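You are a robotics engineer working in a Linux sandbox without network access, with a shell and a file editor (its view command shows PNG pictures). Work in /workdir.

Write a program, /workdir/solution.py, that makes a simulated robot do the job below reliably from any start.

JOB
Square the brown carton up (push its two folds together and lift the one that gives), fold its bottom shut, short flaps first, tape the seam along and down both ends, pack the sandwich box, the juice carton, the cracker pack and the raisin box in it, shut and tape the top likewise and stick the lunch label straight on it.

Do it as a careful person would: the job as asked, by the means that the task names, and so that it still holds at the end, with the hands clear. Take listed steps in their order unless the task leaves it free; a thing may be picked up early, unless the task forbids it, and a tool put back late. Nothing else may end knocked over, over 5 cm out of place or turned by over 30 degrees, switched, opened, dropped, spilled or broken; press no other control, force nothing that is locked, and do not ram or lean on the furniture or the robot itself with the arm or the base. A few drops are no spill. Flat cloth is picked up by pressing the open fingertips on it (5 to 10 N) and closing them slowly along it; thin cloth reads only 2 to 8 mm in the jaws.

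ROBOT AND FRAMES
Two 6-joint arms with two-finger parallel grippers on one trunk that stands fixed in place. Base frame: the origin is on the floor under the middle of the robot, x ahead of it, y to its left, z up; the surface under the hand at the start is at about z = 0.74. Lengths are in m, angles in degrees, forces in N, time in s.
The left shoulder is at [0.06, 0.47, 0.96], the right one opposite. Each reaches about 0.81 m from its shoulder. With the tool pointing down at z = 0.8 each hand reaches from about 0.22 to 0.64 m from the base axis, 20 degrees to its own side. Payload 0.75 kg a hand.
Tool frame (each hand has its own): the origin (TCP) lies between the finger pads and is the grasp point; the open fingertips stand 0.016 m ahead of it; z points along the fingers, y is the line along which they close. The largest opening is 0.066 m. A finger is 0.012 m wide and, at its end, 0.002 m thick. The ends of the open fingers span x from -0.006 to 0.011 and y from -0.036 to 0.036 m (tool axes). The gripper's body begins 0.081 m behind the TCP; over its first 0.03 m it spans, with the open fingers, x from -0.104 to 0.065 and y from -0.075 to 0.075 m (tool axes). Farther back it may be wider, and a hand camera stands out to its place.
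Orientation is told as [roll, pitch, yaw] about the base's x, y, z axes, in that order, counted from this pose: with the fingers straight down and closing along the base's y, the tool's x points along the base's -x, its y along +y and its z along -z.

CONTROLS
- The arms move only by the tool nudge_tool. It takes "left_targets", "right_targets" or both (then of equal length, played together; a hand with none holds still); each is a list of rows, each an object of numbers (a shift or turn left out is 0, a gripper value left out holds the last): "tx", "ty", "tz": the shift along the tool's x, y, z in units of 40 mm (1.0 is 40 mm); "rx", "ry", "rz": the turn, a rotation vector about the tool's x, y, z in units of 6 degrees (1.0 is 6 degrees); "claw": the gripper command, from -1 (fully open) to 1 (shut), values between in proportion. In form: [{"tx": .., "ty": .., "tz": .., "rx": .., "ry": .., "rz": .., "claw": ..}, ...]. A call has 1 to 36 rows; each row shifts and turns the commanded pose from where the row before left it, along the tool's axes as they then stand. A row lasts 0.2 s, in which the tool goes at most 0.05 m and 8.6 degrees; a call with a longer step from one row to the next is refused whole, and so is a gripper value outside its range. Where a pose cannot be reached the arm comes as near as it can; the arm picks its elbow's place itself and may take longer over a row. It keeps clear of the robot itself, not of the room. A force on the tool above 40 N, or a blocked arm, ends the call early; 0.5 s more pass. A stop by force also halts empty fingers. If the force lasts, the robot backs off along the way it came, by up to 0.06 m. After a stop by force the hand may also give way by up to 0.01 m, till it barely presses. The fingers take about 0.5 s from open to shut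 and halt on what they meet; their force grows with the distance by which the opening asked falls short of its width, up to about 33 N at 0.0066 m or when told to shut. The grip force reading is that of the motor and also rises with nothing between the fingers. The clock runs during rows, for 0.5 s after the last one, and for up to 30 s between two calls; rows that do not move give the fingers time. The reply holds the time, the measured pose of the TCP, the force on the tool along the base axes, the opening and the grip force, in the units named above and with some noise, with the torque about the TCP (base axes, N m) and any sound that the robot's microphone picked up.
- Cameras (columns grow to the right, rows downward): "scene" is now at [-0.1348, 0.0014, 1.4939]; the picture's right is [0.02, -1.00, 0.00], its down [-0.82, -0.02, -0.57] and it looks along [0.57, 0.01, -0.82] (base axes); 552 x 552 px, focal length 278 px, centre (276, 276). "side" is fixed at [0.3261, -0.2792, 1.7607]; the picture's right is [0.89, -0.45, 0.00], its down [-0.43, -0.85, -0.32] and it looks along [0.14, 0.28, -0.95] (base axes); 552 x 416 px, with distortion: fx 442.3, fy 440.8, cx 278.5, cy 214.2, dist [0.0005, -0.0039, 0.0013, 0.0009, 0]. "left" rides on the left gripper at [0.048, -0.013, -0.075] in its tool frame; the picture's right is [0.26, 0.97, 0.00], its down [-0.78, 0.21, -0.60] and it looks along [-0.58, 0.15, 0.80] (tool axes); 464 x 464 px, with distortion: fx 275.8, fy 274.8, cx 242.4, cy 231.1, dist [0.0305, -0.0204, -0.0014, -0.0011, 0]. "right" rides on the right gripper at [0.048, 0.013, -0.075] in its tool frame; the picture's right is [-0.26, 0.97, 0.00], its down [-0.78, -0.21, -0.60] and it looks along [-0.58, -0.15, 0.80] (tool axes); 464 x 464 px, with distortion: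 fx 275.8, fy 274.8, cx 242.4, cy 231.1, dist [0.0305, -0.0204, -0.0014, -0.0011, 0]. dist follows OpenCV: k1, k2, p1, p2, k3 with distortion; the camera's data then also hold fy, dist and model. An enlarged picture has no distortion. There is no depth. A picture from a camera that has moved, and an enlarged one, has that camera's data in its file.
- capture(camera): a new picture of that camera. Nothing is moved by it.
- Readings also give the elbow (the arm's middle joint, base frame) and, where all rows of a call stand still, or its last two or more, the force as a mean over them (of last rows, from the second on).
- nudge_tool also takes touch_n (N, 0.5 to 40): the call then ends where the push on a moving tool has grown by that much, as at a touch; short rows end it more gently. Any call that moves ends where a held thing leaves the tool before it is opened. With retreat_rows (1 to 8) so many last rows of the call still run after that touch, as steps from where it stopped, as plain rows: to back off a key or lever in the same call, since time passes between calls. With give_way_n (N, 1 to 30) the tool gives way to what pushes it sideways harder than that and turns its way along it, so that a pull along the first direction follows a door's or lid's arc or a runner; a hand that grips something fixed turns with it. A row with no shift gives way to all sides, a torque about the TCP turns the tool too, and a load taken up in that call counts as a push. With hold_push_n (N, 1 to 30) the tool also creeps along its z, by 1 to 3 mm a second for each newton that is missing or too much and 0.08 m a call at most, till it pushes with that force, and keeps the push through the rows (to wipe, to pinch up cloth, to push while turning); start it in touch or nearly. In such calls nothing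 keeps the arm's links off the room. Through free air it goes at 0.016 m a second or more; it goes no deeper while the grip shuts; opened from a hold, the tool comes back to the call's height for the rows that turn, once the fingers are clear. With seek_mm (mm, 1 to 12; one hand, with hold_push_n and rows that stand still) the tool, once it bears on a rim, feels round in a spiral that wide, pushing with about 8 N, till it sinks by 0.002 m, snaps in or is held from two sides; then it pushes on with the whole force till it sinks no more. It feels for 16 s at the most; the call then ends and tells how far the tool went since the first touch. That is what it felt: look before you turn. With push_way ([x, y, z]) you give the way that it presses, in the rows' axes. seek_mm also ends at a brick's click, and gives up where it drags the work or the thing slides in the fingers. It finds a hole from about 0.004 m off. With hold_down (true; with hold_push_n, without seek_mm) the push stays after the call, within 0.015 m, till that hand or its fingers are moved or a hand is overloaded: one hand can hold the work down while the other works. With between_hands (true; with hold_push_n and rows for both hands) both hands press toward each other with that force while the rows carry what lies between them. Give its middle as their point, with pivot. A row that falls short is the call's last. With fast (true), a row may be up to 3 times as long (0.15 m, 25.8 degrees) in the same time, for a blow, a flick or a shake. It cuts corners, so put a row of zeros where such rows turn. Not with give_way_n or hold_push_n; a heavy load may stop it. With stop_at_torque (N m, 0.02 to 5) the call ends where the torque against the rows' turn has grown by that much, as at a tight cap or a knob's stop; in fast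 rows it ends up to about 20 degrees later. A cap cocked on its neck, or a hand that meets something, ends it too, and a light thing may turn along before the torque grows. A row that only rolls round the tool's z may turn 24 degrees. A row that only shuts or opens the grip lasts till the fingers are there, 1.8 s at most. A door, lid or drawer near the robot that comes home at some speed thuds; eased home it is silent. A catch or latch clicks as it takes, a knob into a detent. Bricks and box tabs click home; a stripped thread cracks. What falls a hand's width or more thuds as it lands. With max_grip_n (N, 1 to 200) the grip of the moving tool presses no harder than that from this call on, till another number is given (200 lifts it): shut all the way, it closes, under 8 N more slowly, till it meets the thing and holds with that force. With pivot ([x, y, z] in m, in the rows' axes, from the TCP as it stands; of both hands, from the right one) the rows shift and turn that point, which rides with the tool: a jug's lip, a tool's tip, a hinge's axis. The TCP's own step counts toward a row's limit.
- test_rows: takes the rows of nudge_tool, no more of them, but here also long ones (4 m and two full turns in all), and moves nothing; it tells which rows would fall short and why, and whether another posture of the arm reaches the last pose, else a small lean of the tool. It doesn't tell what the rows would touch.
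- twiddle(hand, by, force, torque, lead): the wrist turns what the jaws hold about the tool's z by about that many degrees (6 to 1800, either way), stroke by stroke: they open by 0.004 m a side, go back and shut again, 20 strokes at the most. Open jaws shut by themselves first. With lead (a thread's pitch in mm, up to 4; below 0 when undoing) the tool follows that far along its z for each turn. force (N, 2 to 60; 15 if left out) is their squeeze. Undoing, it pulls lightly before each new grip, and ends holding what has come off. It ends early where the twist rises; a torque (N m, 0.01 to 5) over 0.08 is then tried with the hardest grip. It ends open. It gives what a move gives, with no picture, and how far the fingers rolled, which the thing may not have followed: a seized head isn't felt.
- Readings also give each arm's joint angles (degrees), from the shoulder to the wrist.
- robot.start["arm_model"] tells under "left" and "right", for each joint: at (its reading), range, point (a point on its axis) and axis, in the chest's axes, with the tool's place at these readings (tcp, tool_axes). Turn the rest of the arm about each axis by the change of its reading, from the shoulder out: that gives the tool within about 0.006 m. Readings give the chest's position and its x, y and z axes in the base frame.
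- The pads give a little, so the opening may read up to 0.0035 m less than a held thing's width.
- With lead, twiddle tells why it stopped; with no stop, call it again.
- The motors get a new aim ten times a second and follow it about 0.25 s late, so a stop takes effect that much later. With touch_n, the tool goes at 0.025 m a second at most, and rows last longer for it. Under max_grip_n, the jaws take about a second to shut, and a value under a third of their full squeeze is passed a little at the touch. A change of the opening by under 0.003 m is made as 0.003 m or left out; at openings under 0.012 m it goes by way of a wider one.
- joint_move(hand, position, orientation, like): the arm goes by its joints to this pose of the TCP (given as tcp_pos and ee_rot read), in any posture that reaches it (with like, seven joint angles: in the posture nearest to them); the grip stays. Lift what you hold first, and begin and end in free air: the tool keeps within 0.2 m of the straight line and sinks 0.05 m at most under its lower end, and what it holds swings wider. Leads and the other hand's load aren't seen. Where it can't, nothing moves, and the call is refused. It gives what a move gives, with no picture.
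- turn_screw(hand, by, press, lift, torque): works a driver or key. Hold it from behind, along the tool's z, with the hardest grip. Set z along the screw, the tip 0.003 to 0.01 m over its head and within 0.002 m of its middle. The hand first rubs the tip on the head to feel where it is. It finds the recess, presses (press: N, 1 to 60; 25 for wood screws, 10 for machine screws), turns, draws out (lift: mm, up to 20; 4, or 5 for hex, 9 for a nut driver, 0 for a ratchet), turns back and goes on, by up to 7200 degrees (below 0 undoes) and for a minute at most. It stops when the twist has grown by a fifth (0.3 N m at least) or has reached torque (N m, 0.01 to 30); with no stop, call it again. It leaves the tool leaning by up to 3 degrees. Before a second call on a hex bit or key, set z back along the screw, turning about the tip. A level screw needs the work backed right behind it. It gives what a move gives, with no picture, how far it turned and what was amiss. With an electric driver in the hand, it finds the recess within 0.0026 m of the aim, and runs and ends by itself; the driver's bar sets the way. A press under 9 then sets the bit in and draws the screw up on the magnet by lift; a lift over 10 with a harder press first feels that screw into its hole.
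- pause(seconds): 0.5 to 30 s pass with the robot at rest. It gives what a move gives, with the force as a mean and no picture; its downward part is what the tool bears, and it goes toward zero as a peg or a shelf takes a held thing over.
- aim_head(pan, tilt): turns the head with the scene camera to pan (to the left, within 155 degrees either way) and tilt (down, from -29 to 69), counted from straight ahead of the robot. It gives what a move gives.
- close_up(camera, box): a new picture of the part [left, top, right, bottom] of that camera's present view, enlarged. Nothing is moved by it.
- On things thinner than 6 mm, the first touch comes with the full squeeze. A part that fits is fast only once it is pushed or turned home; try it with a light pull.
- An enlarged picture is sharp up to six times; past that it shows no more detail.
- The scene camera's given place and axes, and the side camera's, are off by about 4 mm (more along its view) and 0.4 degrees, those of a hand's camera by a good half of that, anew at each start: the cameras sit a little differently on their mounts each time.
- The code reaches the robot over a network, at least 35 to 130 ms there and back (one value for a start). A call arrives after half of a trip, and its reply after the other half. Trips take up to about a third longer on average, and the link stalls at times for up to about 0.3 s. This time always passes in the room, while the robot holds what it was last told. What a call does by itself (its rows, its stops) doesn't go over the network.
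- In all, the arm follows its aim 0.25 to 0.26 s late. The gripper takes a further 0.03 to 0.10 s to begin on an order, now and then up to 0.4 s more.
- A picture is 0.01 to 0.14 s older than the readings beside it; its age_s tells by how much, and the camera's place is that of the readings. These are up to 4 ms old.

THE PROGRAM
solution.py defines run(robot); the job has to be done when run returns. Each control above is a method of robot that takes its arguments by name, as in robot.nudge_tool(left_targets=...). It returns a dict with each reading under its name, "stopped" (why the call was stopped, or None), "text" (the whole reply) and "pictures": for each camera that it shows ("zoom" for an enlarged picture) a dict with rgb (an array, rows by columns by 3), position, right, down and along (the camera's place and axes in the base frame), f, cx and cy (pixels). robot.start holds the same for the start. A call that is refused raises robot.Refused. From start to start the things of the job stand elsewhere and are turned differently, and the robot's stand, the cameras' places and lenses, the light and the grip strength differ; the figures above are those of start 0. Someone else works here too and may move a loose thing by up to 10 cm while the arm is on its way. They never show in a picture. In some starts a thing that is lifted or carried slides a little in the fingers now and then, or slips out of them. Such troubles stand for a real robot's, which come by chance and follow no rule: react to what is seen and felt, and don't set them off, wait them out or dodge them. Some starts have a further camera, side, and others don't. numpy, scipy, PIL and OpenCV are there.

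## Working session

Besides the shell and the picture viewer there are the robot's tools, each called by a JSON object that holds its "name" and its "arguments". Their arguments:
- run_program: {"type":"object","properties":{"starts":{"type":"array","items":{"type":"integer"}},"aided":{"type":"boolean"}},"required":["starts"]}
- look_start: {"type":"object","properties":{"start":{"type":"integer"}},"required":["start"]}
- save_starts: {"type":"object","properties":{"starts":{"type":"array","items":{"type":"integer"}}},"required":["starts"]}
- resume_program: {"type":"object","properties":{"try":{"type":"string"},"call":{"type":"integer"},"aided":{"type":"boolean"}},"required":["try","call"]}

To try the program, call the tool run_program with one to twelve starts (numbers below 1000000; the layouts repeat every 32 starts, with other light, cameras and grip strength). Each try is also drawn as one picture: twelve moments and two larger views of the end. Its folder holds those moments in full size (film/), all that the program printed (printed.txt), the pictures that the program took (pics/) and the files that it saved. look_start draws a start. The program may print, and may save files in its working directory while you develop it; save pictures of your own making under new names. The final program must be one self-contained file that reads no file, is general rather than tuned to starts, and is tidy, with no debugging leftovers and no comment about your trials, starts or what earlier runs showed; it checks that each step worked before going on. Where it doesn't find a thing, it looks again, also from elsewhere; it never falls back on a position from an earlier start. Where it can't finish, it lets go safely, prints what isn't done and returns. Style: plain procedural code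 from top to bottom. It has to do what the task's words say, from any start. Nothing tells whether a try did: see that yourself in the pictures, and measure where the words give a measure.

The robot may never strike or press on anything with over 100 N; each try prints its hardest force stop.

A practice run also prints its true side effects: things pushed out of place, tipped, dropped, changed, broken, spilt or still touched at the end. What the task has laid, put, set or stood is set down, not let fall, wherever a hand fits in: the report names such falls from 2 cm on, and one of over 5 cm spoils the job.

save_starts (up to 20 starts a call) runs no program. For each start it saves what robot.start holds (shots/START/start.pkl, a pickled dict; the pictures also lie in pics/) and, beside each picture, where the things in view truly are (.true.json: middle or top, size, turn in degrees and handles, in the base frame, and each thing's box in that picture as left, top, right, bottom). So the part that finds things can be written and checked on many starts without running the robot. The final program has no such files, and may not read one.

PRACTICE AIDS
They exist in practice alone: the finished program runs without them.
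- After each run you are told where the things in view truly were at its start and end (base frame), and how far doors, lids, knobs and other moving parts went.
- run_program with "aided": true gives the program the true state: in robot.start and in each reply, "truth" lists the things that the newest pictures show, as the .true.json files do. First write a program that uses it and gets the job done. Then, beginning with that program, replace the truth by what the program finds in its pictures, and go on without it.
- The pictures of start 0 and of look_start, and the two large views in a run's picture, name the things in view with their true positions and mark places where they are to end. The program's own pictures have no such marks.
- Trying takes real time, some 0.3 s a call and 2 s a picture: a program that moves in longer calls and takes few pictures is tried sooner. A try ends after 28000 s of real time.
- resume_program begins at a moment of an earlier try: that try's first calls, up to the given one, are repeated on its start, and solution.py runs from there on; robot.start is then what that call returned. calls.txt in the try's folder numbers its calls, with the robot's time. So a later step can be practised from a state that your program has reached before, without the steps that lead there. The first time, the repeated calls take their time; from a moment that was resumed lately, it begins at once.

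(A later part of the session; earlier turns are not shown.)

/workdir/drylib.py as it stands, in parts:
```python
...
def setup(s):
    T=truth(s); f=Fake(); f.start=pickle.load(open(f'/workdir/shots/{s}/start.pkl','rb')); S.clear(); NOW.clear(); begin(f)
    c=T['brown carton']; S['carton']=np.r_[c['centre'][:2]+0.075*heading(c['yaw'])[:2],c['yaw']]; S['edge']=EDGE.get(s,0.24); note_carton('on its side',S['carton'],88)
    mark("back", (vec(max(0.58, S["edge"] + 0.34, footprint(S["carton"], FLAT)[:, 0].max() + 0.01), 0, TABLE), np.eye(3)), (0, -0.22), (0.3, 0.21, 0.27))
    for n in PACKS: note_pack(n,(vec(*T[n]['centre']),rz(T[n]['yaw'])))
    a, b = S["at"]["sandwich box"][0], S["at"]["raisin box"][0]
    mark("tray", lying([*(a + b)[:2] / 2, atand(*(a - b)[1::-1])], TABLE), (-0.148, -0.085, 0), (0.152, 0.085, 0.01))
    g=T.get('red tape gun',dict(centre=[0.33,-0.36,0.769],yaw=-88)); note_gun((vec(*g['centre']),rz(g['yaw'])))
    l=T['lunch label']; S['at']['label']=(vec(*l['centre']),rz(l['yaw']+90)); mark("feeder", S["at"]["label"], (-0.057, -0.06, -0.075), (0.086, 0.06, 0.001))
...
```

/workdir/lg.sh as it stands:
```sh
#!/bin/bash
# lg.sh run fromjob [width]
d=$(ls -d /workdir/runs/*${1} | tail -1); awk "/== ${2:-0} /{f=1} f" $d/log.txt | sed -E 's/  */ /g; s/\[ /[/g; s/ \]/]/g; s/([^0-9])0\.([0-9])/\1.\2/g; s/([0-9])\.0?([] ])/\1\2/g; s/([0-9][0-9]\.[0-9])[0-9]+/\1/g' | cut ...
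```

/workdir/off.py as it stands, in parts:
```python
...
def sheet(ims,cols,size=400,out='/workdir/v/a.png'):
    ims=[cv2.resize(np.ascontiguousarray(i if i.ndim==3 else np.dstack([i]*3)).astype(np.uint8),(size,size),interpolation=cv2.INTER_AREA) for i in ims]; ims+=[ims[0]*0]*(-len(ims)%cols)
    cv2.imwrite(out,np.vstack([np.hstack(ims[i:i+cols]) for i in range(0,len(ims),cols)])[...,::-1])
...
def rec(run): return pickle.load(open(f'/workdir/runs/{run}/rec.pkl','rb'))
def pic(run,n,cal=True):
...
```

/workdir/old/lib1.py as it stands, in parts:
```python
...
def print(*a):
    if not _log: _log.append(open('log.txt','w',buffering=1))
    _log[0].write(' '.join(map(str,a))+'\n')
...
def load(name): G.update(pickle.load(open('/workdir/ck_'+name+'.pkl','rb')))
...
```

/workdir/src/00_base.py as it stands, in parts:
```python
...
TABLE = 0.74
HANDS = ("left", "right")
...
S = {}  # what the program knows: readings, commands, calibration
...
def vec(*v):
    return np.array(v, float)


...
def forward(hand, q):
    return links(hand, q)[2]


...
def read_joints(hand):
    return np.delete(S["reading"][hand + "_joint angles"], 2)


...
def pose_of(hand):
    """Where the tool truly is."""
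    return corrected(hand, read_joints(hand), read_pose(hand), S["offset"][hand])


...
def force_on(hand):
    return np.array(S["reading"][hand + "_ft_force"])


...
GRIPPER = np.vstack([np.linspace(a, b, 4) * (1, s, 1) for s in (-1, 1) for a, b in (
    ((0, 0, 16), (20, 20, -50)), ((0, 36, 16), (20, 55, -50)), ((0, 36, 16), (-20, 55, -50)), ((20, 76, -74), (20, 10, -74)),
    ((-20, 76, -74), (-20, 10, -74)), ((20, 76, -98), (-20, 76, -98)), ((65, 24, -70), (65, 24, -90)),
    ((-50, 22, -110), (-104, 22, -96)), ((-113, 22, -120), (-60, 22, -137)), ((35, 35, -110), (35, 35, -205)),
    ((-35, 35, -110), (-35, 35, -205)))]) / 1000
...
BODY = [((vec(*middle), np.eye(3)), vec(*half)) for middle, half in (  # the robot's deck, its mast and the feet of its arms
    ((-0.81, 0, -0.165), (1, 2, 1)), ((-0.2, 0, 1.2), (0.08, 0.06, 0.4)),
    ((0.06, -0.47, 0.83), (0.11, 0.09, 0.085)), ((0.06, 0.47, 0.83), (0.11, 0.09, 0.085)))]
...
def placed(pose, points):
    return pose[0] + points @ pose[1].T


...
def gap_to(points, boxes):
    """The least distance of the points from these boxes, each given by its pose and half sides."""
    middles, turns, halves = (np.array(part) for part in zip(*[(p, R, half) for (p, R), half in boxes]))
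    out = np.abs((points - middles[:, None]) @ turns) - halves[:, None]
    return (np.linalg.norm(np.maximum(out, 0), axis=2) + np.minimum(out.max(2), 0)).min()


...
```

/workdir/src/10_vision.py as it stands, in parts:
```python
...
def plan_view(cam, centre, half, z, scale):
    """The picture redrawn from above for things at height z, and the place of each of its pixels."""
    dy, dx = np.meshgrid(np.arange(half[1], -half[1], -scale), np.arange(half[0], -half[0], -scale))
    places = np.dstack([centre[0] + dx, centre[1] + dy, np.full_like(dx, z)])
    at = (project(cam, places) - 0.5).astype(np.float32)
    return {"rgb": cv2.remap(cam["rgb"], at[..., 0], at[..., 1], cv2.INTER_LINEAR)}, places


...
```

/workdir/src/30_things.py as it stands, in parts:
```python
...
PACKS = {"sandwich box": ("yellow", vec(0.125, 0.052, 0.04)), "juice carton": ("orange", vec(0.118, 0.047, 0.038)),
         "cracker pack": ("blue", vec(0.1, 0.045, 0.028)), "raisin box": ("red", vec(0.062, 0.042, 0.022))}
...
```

```bash
cd /workdir; ./lg.sh 065_start1 6 150 | head -48; echo; ./lg.sh 065_start3 6 150 | head -36
```

```text
[162] == 6 tape_seam bottom up t=365 cpu=27
[163] seen bottom up [.346 -.06] [-27 2 88 91 54 53] .070 | m[.345 -.056 .866] y-27 t90 fbf=52 ftf=2 lbf=89 rbf=89
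[164] seen bottom up [.346 -.06] [-27 2 88 91 54 53] .070 | m[.345 -.056 .866] y-27 t90 fbf=52 ftf=2 lbf=89 rbf=89
[164] here 11.1
[164] place [.35 -.05 -26.5] 5.260
[169] gun [-1.688 0 0] .966
[172] gun width .022
[173] STOP stopped in row 11 (right hand): the held thing left the tool; the commanded pose is now the measured one
[173] TROUBLE a hand was stopped: stopped in row 11 (right hand): the held thing left the tool; the commanded pose is now th
[182] seen bottom up [.346 -.06] [-27 2 88 88 54 53] .070 | m[.345 -.056 .866] y-27 t90 fbf=52 ftf=2 lbf=89 rbf=89
[183] seen bottom up [.346 -.06] [-27 2 88 92 54 53] .070 | m[.345 -.056 .866] y-27 t90 fbf=52 ftf=2 lbf=89 rbf=89
[183] here 11.1
[183] place [.35 -.05 -26.5] 5.260
[188] gun [-2.625 -2.25 0] .932
[191] gun width .022
[195] held [46 0 .002] .621 .022
[197] confirm [0 0 0] 0
[202] heard: rip
[203] heard: rip, rip
[206] heard: rip
[207] bear -2.400 [-4.5 -4.9 1]
[209] heard: rip
[215] bear .500 [5 4.2 11.2]
[217] heard: rip, rip, rip, rip
[221] heard: rip
[223] down roller [-118 -12 -13] lean 61 skew -3 al 41 side 3 F [-17 7 -3] m [.342 -.054]
[226] heard: rip
[227] heard: rip
[228] down roller [-119 -11 -57] lean 59 skew -3 al 41 side 6 F [-9 -1 1] m [.343 -.055]
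[230] heard: snap
[240] seen bottom up [.344 -.06] [-26 3 116 94 124 22] .100 | m[.344 -.054 .866] y-26 t90 fbf=90 ftf=1 lbf=90 rbf=90 rw=88
[241] seen bottom up [.345 -.06] [-26 3 117 106 124 22] .100 | m[.344 -.054 .866] y-26 t90 fbf=90 ftf=1 lbf=90 rbf=90 rw=88
[241] here 10.3
[241] place [.35 -.05 -26.5] 5.260
[263] seen bottom up [.346 -.054] [-26 4 111 88 124 23] .090 | m[.346 -.05 .866] y-26 t90 fbf=90 ftf=-2 lbf=90 rbf=90 rw=88
[264] seen bottom up [.346 -.054] [-26 4 111 115 124 35] .090 | m[.346 -.05 .866] y-26 t90 fbf=90 ftf=-2 lbf=90 rbf=90 rw=88
[264] here 6.764
[286] seen bottom up [.349 -.05] [-26 3 106 110 97 38] .100 | m[.349 -.045 .866] y-26 t90 fbf=90 ftf=-2 lbf=90 rbf=90
[287] seen bottom up [.349 -.05] [-26 4 108 88 124 38] .090 | m[.349 -.045 .866] y-26 t90 fbf=90 ftf=-2 lbf=90 rbf=90
[287] here 5.440
[292] gun [-3.188 0 0] .970
[295] gun width .022
[299] held [45 0 .002] .618 .022
[301] confirm [0 1 0] 219
[306] heard: rip
[307] heard: rip
[310] heard: rip
[311] bear -7.700 [-4.4 -4.5 3.4]

[161] == 6 tape_seam bottom up t=370 cpu=25
[162] seen bottom up [.319 -.043] [-26 2 88 89 54 53] .010 | m[.318 -.042 .866] y-26 t90 fbf=52 ftf=2 lbf=89 rbf=89
[162] here 22.3
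[162] place [.325 -.04 -25] 17.4
[167] gun [.188 .562 0] .977
[170] gun width .022
[174] held [46.7 .001 .003] .603 .022
[176] confirm [0 0 0] 0
[181] heard: rip
[182] heard: rip, rip
[185] heard: rip
[186] bear -1.900 [-3.3 -3.7 6.5]
[188] heard: rip
[194] bear .500 [4.3 5.3 10]
[196] heard: rip, rip, rip, rip
[199] right hand out of reach, approached as far as the arm can: row 6 (row 6: the arm would meet the robot's body; short by .005 m and 1 degrees)
[199] TROUBLE a hand was stopped: out of reach
[204] right hand out of reach, approached as far as the arm can: row 1 (row 1: the arm would meet the robot's body; short by .01 m and .0 degrees)
[206] heard: snap
[214] seen bottom up [.319 -.041] [-25 3 105 90 126 92] .070 | m[.319 -.041 .866] y-26 t90 fbf=90 ftf=1 lbf=90 rbf=90
[214] here 21.7
[214] place [.325 -.04 -25] 17.4
[215] tape [8 9 11 14 16 19 21 24 25 27 28 29 30 30 30 29 29 28 26 25]
[215] tape [2 1 1]
[217] tape [24 24 23]
[223] gun [.188 .188 0] .975
[226] gun width .022
[230] held [45.7 .001 -.002] .605 .022
[232] confirm [0 0 0] 0
[237] heard: rip
[238] heard: rip
[239] heard: rip
[241] heard: rip
[242] bear -1.700 [-3 -3.6 4.1]
[244] heard: rip
[250] bear .600 [3.4 3.4 9.1]
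```

```bash
cd /workdir; ./lg.sh 065_start2 1 170 | head -10; echo; ./lg.sh 065_start5 1 200 | head -8;  echo; ./lg.sh 065_start6 9 170 | head -24; echo;  ./lg.sh 065_start7 0 150 | grep -E "down|wall|tape |label|held|TROU|bear"
```

```text
[58] == 1 square_up t=115 cpu=6
[60] seen on its side [.307 -.056] [-100 90 0 0 0 0] .010 | m[.301 -.058 .746] y-100 t0 rw=2
[61] place [.03] 24.5
[61] place [.325 -.065 -90 .045] .890
[61] place [0 .019] .000
[65] confirm [-1 1 0] 218
[66] STOP stopped in row 3 (right hand): the force on the tool passed its limit at 48 N (the readings are from after the stop); the commande
[66] TROUBLE a hand was stopped: stopped in row 3 (right hand): the force on the tool passed its limit at 48 N (the reading
[75] seen on its side [.307 -.057] [-100 90 0 0 0 0] .000 | m[.302 -.058 .746] y-101 t0 rw=2
[76] place [.025] 24.8

[54] == 1 square_up t=113 cpu=5
[55] seen on its side [.292 -.122] [-116 88 0 0 0 0] .010 | m[.299 -.122 .746] y-115 t0 
[56] place [.06] 310.1
[56] place [.365 -.105 -94.5 .12] .770
[56] place [-.007 .045] .010
[59] right hand out of reach, approached as far as the arm can: row 1 (row 1: the arm would meet the robot's body; short by .009 m and .0 degrees)
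[59] TROUBLE a hand was stopped: out of reach
[68] seen on its side [.292 -.123] [-116 88 0 0 0 0] .010 | m[.299 -.122 .746] y-115 t0 

[288] == 9 pack sandwich box t=598 cpu=34
[289] seen upright [.371 .065] [-100 -2 0 -1 1 2] .010 | m[.368 .066 .792] y-100 t90 lw=89
[290] inside sandwich box .001
[294] grasps 35.0
[294] place [.51 .44 180] .020
[297] pack [-.75 3 0] 1.250 .983
[300] width .050
[308] seen upright [.371 .065] [80 -2 0 0 2 1] .010 | m[.368 .066 .792] y-100 t90 lw=89
[309] inside sandwich box .001
[313] grasps .018
[316] pack [27.5 -3.75 0] .500 .906
[316] TROUBLE the sandwich box has been moved
[323] seen upright [.371 .065] [80 -2 -1 0 2 1] .010 | m[.368 .066 .792] y-100 t90 lw=89
[324] inside sandwich box .001
[328] grasps .018
[331] pack [28 -4 0] 4.500 .916
[331] TROUBLE the sandwich box has been moved
[338] seen upright [.371 .065] [80 -2 0 0 2 1] .010 | m[.368 .066 .792] y-100 t90 lw=89
[339] inside sandwich box .001
[343] grasps .018
[346] pack [36.5 4.25 0] 20.1 .905
[346] TROUBLE the sandwich box has been moved
[353] seen upright [.371 .065] [80 -2 -1 0 2 1] .010 | m[.368 .066 .792] y-100 t90 lw=89
[354] inside sandwich box .001

[177] held [47.5 -.002 .002] .612 .022
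[189] bear -4.000 [-5.6 -5 -1.2]
[197] bear -.200 [-.2 -1.4 3.7]
[205] down roller [-119 -6 -27] lean 58 skew -1 al 45 side 6 F [-16 9 -5] m [.351 -.078]
[210] down roller [-118 -7 -61] lean 58 skew -2 al 44 side 6 F [-9 -1 2] m [.351 -.077]
[223] tape [5 6 8 11 13 16 18 21 23 23 24 24 24 24 24 22 21 19 18 16]
[223] tape [32 31 28]
[225] tape [16 15 14]
[402] held [47.5 -.004 .005] .610 .022
[414] bear -3.400 [-3.7 -3.5 3.4]
[422] bear -.300 [-.6 -1.2 3.5]
[430] down roller [-118 -2 -18] lean 61 skew 1 al 46 side 3 F [-18 9 -6] m [.355 -.052]
[435] down roller [-118 -0 -57] lean 59 skew 0 al 46 side 5 F [-9 -1 2] m [.355 -.052]
[448] tape [17 13 9 7 6 6 7 9 11 13 15 16 17 19 19 20 20 20 20 18]
[448] tape [9 8 8]
[450] tape [8 8 7]
[450] == 17 stick_label t=895 cpu=56
[460] label [-7.5 -.5 0] .250 .758
[472] label [9 -30 62] yaw .0 1 n472
[479] label at [.003 -.032 .625] label [6 -31 53] yaw .0 0 n479
[502] label at [.005 -.032 .25] label [5 -31 53] yaw .0 0 n502
```

```bash
cd /workdir; grep -E "TROU|STOP" runs/065_start1/log.txt | cut -c1-120; python3 - <<'EOF'
exec(open('off.py').read())
print(sorted(rec('065_start1')[1])[-40:])
def last(run,n): return pic(run,max(k for k in rec(run)[1] if k<=n))['rgb']
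ims=[last('065_start1',185),last('065_start1',240),last('065_start2',65),last('065_start6',289),last('065_start6',313),last('065_start6',316)]
sheet(ims,3,480)
EOF
```

```text
[173] STOP stopped in row 11 (right hand): the held thing left the tool; the commanded pose is now the measured one
[173] TROUBLE a hand was stopped: stopped in row 11 (right hand): the held thing left the tool; the commanded pose is no
[134, 138, 161, 162, 163, 164, 165, 166, 169, 182, 183, 184, 185, 188, 195, 197, 223, 228, 240, 241, 263, 264, 286, 287, 288, 289, 292, 299, 301, 327, 332, 344, 345, 346, 347, 350, 357, 359, 385, 390]
```

View /workdir/v/a.png

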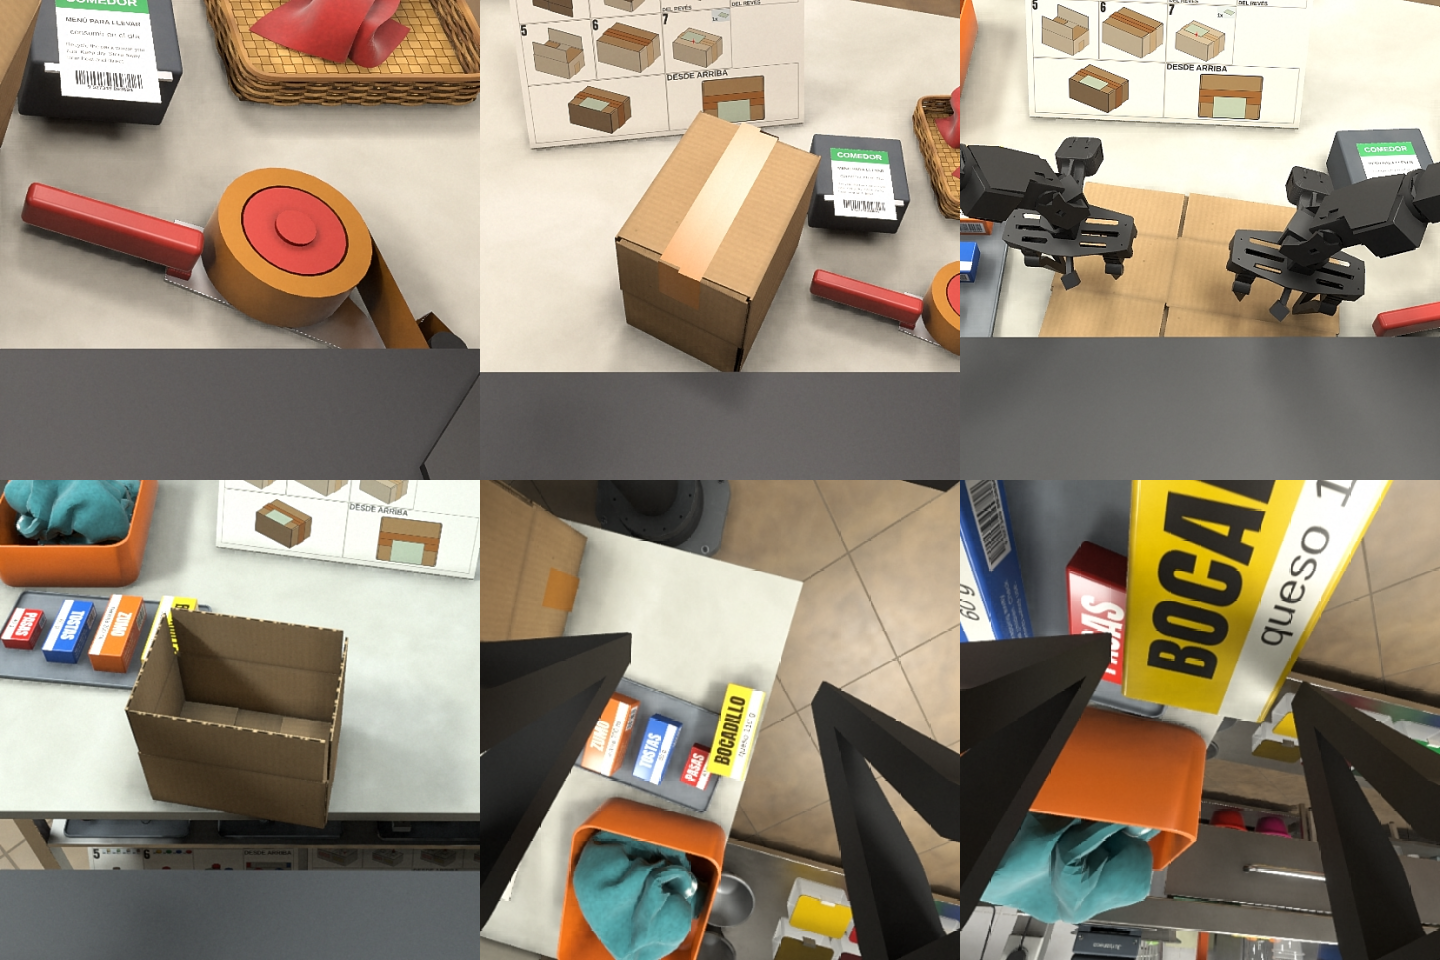

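```bash
cd /workdir; python3 - <<'EOF'
exec(open('off.py').read())
np.set_printoptions(precision=3)
r,pics,(head,offset,mount)=rec('065_start6'); prev=None
for n in sorted(pics):
    t=pics[n][1]; T={x['name']:x for x in (t['things'] if isinstance(t,dict) else t or [])}
    v=[(k[:7],T[k]['centre']) for k in ('lunch tray','sandwich box','raisin box') if k in T]
    if n>280 and v!=prev and v: print(n,v); prev=v
S['offset']=offset
for n,sent,aim,rep in r:
    if 295<=n<=306: S['reading']=rep; p,R=pose_of('left'); print(n,p,R[:,2],force_on('left'),read_joints('left').round())
r,pics,(head,offset,mount)=rec('065_start2'); S['offset']=offset; print(offset)
for n,sent,aim,rep in r:
    if 62<=n<=66:
        S['reading']=rep
        for h in HANDS: p,R=pose_of(h); print(n,h,p+0.016*R[:,2],forward(h,aim[h])[0],force_on(h),read_joints(h).round(),gap_to(placed((p,R),GRIPPER),BODY).round(3))
EOF
grep -E "STOP" runs/065_start6/log.txt | cut -c1-100
```

```text
281 [('sandwic', [0.561, 0.185, 0.764]), ('raisin ', [0.585, 0.404, 0.755])]
294 [('lunch t', [0.573, 0.293, 0.745]), ('sandwic', [0.561, 0.185, 0.764]), ('raisin ', [0.585, 0.404, 0.755])]
308 [('sandwic', [0.512, 0.443, 0.775]), ('raisin ', [0.588, 0.404, 0.755])]
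313 [('lunch t', [0.573, 0.293, 0.745]), ('sandwic', [0.512, 0.443, 0.775]), ('raisin ', [0.588, 0.404, 0.755])]
323 [('sandwic', [0.512, 0.443, 0.775]), ('raisin ', [0.588, 0.404, 0.755])]
328 [('lunch t', [0.573, 0.293, 0.745]), ('sandwic', [0.512, 0.443, 0.775]), ('raisin ', [0.588, 0.404, 0.755])]
338 [('sandwic', [0.512, 0.443, 0.775]), ('raisin ', [0.588, 0.404, 0.755])]
343 [('lunch t', [0.573, 0.293, 0.745]), ('sandwic', [0.512, 0.443, 0.775]), ('raisin ', [0.588, 0.404, 0.755])]
353 [('sandwic', [0.512, 0.443, 0.775]), ('raisin ', [0.588, 0.404, 0.755])]
358 [('lunch t', [0.573, 0.293, 0.745]), ('sandwic', [0.512, 0.443, 0.775]), ('raisin ', [0.588, 0.404, 0.755])]
368 [('sandwic', [0.512, 0.443, 0.775]), ('raisin ', [0.588, 0.404, 0.755])]
373 [('lunch t', [0.573, 0.293, 0.745]), ('sandwic', [0.512, 0.443, 0.775]), ('raisin ', [0.588, 0.404, 0.755])]
295 [0.537 0.184 0.847] [ 0.34  -0.044 -0.939] [ 2.7 -0.4  4. ] [ 34.  36.  80. -13.  48.  32.]
296 [0.537 0.184 0.817] [ 0.338 -0.044 -0.94 ] [ 1.2 -0.9  3.3] [ 34.  39.  81. -14.  44.  33.]
298 [0.537 0.185 0.812] [ 0.348 -0.042 -0.937] [ 3.3 -1.8  2.8] [ 34.  39.  82. -15.  42.  35.]
299 [0.536 0.186 0.787] [ 0.346 -0.042 -0.937] [ 2.7 -2.1  3.3] [ 34.  42.  83. -16.  39.  36.]
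300 [0.536 0.186 0.787] [ 0.346 -0.04  -0.937] [-6.5  4.4  4.1] [ 34.  42.  83. -16.  39.  36.]
301 [0.534 0.187 0.81 ] [ 0.327 -0.032 -0.944] [-0.8  0.9 -6.9] [ 34.  40.  82. -14.  44.  35.]
302 [0.534 0.187 0.86 ] [ 0.327 -0.033 -0.944] [ 0.7  0.5 -7.1] [ 34.  35.  80. -13.  50.  33.]
303 [0.483 0.44  0.85 ] [ 0.338  0.001 -0.941] [ 9.7 -1.3 -3.3] [  5.  14. 117.  -4.  30.   6.]
304 [0.486 0.44  0.79 ] [ 0.358  0.003 -0.934] [-8.1  0.7 23.3] [  5.  23. 119.  -7.  18.   9.]
305 [0.483 0.44  0.78 ] [ 0.341  0.002 -0.94 ] [ 2.4 -0.6  3.1] [  5.  24. 119.  -7.  18.   9.]
306 [0.482 0.439 0.852] [ 0.34  -0.003 -0.941] [-0.7 -0.3 -6. ] [  5.  14. 117.  -4.  30.   6.]
{'left': array([ 0.671,  0.185, -0.623, -2.04 ,  1.121,  3.143]), 'right': array([ 0.448, -0.017,  0.204, -0.712, -1.258, -3.046])}
62 left [0.296 0.079 0.811] [0.294 0.08  0.826] [-3.2  5.3  3. ] [ 58.  24. 105.   2.  39.  45.] 0.061
62 right [ 0.193 -0.432  1.026] [ 0.193 -0.43   1.041] [-1.2 -0.1 -0.4] [ 17. -36. 126.  -0. 100.  -1.] 0.111
63 left [0.297 0.077 0.811] [0.294 0.08  0.826] [-3.1  5.9  2.3] [ 58.  24. 104.   2.  39.  45.] 0.061
63 right [ 0.258 -0.141  0.81 ] [ 0.256 -0.142  0.826] [-3.3 -5.3  2.7] [ 58.  14. 121.   1.  34.  71.] 0.043
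64 left [0.297 0.078 0.767] [0.294 0.08  0.781] [ 1.2 -0.6  2.9] [ 58.  30. 106.   2.  32.  45.] 0.031
64 right [ 0.257 -0.141  0.765] [ 0.256 -0.142  0.781] [1.4 0.9 3.3] [ 58.  21. 123.   1.  26.  71.] 0.005
66 left [0.298 0.078 0.757] [0.294 0.08  0.764] [ 0.  -1.  -0.8] [ 58.  31. 106.   2.  30.  45.] 0.03
66 right [ 0.257 -0.14   0.761] [ 0.256 -0.142  0.764] [0.  0.7 6. ] [ 59.  22. 123.   1.  24.  71.] -0.0
[74] STOP stopped in row 3 (left hand): the force on the tool passed its limit at 40 N (the readings
[90] STOP stopped in row 3 (left hand): the force on the tool passed its limit at 40 N (the readings
```

```bash
cd /workdir; ./lg.sh 065_start6 1 150 | grep -vE "heard|bear|tape \[|down|here" | head -52; python3 - <<'EOF'
exec(open('off.py').read())
r,pics,(head,offset,mount)=rec('065_start6'); prev=None
for n in sorted(pics):
    t=pics[n][1]; T={x['name']:x for x in (t['things'] if isinstance(t,dict) else t or [])}
    v=[(k[:7],T[k]['centre']) for k in ('raisin box',) if k in T]
    if v!=prev and v: print(n,v); prev=v
EOF
```

```text
[55] == 1 square_up t=106 cpu=6
[56] seen on its side [.445 -.129] [-111 89 0 0 0 0] .000 | m[.443 -.128 .746] y-111 t0 
[57] place [.045] 45.4
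[57] place [.37 -.03 -84 .055] .950
[57] place [-.056 -.022] .010
[61] confirm [-1 1 0] 101
[67] seen on its side [.375 -.04] [-84 88 0 0 0 0] .040 | m[.375 -.04 .746] y-83 t0 
[68] place [.04] 3.810
[68] place [.37 -.03 -84 .055] .950
[72] confirm [-2 -1 0] 1156
[74] STOP stopped in row 3 (left hand): the force on the tool passed its limit at 40 N (the readings are from after the stop); the commanded
[74] TROUBLE a hand was stopped: stopped in row 3 (left hand): the force on the tool passed its limit at 40 N (the readings
[83] seen on its side [.375 -.04] [-83 88 0 0 0 0] .030 | m[.375 -.039 .746] y-83 t0 
[84] place [.04] 3.780
[84] place [.37 -.03 -84 .055] .950
[88] confirm [-2 -1 0] 950
[90] STOP stopped in row 3 (left hand): the force on the tool passed its limit at 40 N (the readings are from after the stop); the commanded
[90] TROUBLE a hand was stopped: stopped in row 3 (left hand): the force on the tool passed its limit at 40 N (the readings
[99] seen on its side [.375 -.04] [-83 88 0 0 0 0] .030 | m[.375 -.039 .746] y-83 t0 
[100] place [.04] 3.760
[100] place [.37 -.03 -84 .055] .950
[104] confirm [-2 -1 0] 1137
[121] seen on its side [.367 -.008] [-84 0 0 0 0 0] .030 | m[.367 -.009 .819] y-84 t0 lw=91 rw=91
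[121] == 2 stand_bottom_up t=240 cpu=13
[122] seen on its side [.366 -.005] [-84 2 0 0 0 0] .030 4901 | m[.367 -.009 .819] y-84 t0 lw=91 rw=91
[122] place [.381 -.01 -90] .000
[130] confirm [1 0 0] 1
[143] seen bottom up [.382 -.01] [-90 0 0 2 -2 2] .040 8079 | m[.377 -.008 .866] y-90 t90 lw=90 rw=90
[143] == 3 fold_short_flaps bottom up t=291 cpu=17
[144] seen bottom up [.381 -.01] [-90 1 0 2 -2 2] .040 | m[.377 -.008 .866] y-90 t90 lw=90 rw=90
[147] confirm [0 0 0] 0
[154] seen bottom up [.385 -.009] [-90 0 82 82 -2 3] .010 | m[.38 -.009 .866] y-90 t90 lbf=80 lw=90 rbf=80 rw=90
[154] == 4 turn_for_taping bottom up t=326 cpu=19
[155] seen bottom up [.385 -.009] [-90 0 83 82 -2 3] .010 | m[.38 -.009 .866] y-90 t90 lbf=80 lw=90 rbf=80 rw=90
[155] place [.351 -.08 -28] .660
[158] confirm [0 0 0] 0
[160] flap .002
[165] seen bottom up [.353 -.08] [-28 4 76 81 -2 1] .020 | m[.352 -.08 .866] y-28 t90 lbf=80 lw=87 rbf=80 rw=87
[165] == 5 fold_long_flaps bottom up t=347 cpu=21
[166] seen bottom up [.353 -.08] [-28 4 76 81 -2 1] .020 | m[.352 -.08 .866] y-28 t90 lbf=80 lw=87 rbf=80 rw=87
[170] confirm [0 0 0] 0
[193] seen bottom up [.347 -.084] [-28 2 86 88 53 54] .030 | m[.346 -.083 .866] y-28 t90 bbf=53 fbf=52 ftf=2 lbf=88 lw=89 rbf=88 rw=89
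[193] == 6 tape_seam bottom up t=414 cpu=24
[194] seen bottom up [.347 -.084] [-28 1 86 88 52 54] .030 | m[.346 -.083 .866] y-28 t90 bbf=53 fbf=52 ftf=2 lbf=88 lw=89 rbf=88 rw=89
[199] gun [-1.125 1.5 0] .825
[202] gun width .022
[206] held [46.7 0 .004] .610 .022
[208] confirm [0 0 0] 0
[251] seen bottom up [.349 -.08] [-26 3 90 90 83 91] .030 | m[.348 -.079 .866] y-26 t90 bbf=90 fbf=90 lbf=90 lw=89 rbf=90 rw=89
[254] == 7 lay_on_end t=520 cpu=27
[256] seen bottom up [.349 -.08] [-26 2 90 90 84 90] .030 2832 | m[.348 -.079 .866] y-26 t90 bbf=90 fbf=90 lbf=90 lw=89 rbf=90 rw=89
[256] place [.42 -.01 -7] .390
6 [('raisin ', [0.556, 0.343, 0.755])]
67 [('raisin ', [0.585, 0.404, 0.755])]
308 [('raisin ', [0.588, 0.404, 0.755])]
```

```bash
cd /workdir; python3 - <<'EOF'
exec(open('off.py').read())
import json
np.set_printoptions(precision=4)
for s in (0,6,10):
    t=json.load(open(glob.glob(f'shots/{s}/pics/*scene*.true.json')[0])); 
    print([(x['name'],x.get('size'),x.get('centre')) for x in (t['things'] if isinstance(t,dict) else t) if 'carton' not in x['name'] and x['name'] not in PACKS])
for run,ns in (('065_start6',(71,73,74,89,90,105,106,107)),('065_start7',range(66,71)),('065_start1',range(62,68))):
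  r,pics,(head,offset,mount)=rec(run); S['offset']=offset; print(run,offset['left'])
  for n,sent,aim,rep in r:
    if n in ns:
        S['reading']=rep
        print(n,*[f"{h[0]} {pose_of(h)[0]+0.016*pose_of(h)[1][:,2]} aimz {placed(forward(h,aim[h]),0.016*Z)[2]:.4f} {force_on(h)} {read_joints(h).round().astype(int)}" for h in HANDS[:1]])
EOF
```

```text
[('lunch label', [0.076, 0.114, 0.0], [0.543, -0.368, 0.815]), ('lunch tray', [0.17, 0.3, 0.01], [0.464, 0.253, 0.745])]
[('lunch label', [0.076, 0.114, 0.0], [0.558, -0.363, 0.815]), ('lunch tray', [0.17, 0.3, 0.01], [0.565, 0.231, 0.745])]
[('lunch label', [0.076, 0.114, 0.0], [0.612, -0.365, 0.815]), ('lunch tray', [0.17, 0.3, 0.01], [0.573, 0.271, 0.745])]
065_start6 [ 0.0256 -0.0564 -0.0639  0.8335 -0.9702  1.6064]
71 l [0.3544 0.1568 0.758 ] aimz 0.7600 [-1.4  1.6  3.3] [ 44  26 120  21  17  30]
73 l [0.3553 0.1563 0.7424] aimz 0.7420 [-3.6  5.   9.8] [ 44  28 120  25  14  25]
74 l [0.3586 0.1523 0.7441] aimz 0.7420 [ 2.7 -1.2 -1. ] [ 44  28 118  24  15  27]
89 l [0.3541 0.1574 0.7424] aimz 0.7420 [-6.6  7.4 13.4] [ 44  28 120  26  14  25]
90 l [0.3556 0.1511 0.7425] aimz 0.7420 [ 5.8 -7.5 -1.6] [ 44  29 118  24  15  27]
105 l [0.3533 0.1557 0.7424] aimz 0.7420 [-7.   9.3 14.9] [ 44  28 120  26  14  25]
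106 l [0.3581 0.1494 0.7421] aimz 0.7420 [-10.7  17.7  15.5] [ 44  29 118  22  16  30]
107 l [0.3576 0.1381 0.7457] aimz 0.7420 [-3.8 22.6 -0.7] [ 46  29 117  21  15  31]
065_start7 [-0.3086 -0.2032  0.0168  2.4767 -0.2601 -2.5078]
66 l [0.1874 0.4303 1.0277] aimz 1.0271 [ 1.   0.4 -5.5] [ 18 -37 126  -3 100   2]
67 l [0.1874 0.4308 1.0283] aimz 1.0271 [ 1.6 -0.6 -4.4] [ 18 -37 126  -3 100   2]
70 l [0.3705 0.1223 0.8227] aimz 0.8220 [-4.6  3.7  1.8] [ 45  21 110  13  30  37]
065_start1 [-0.406  -0.3912 -0.0876  2.2068 -0.3146  1.2542]
62 l [0.3529 0.1291 0.7564] aimz 0.7480 [-4.4  4.9 21.8] [ 50  31 108  -2  31  65]
63 l [0.394  0.1607 0.7555] aimz 0.7480 [-6.8  5.1 11.7] [ 43  31 107  -2  30  32]
64 l [0.3924 0.1636 0.8197] aimz 0.8200 [ 0.6 -0.2 -5. ] [ 43  23 106  -2  40  32]
65 l [0.1886 0.4288 1.0279] aimz 1.0271 [-0.7  0.7 -4. ] [ 18 -36 126  -2 100  -1]
66 l [0.1882 0.4291 1.0291] aimz 1.0271 [-1.   0.4 -3.4] [ 18 -36 126  -2 100  -1]
```

```bash
cd /workdir; python3 - <<'EOF'
exec(open('off.py').read())
ims=[]
for s in range(16):
    p=dict(pickle.load(open(f'shots/{s}/start.pkl','rb'))['pictures']['scene'])
    plan,places=plan_view(p,vec(0.52,0),(0.33,0.6),TABLE,0.003); im=plan['rgb'].copy()
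    for x in (0.6,0.7): im[int((0.85-x)/0.003),::6]=(0,255,0)
    cv2.putText(im,str(s),(5,20),0,0.7,(0,255,255),2); ims.append(im[:220,:400])
cv2.imwrite('v/a.png',np.vstack([np.hstack(ims[i:i+4]) for i in range(0,16,4)])[...,::-1])
EOF
```

```text
(no output)
```

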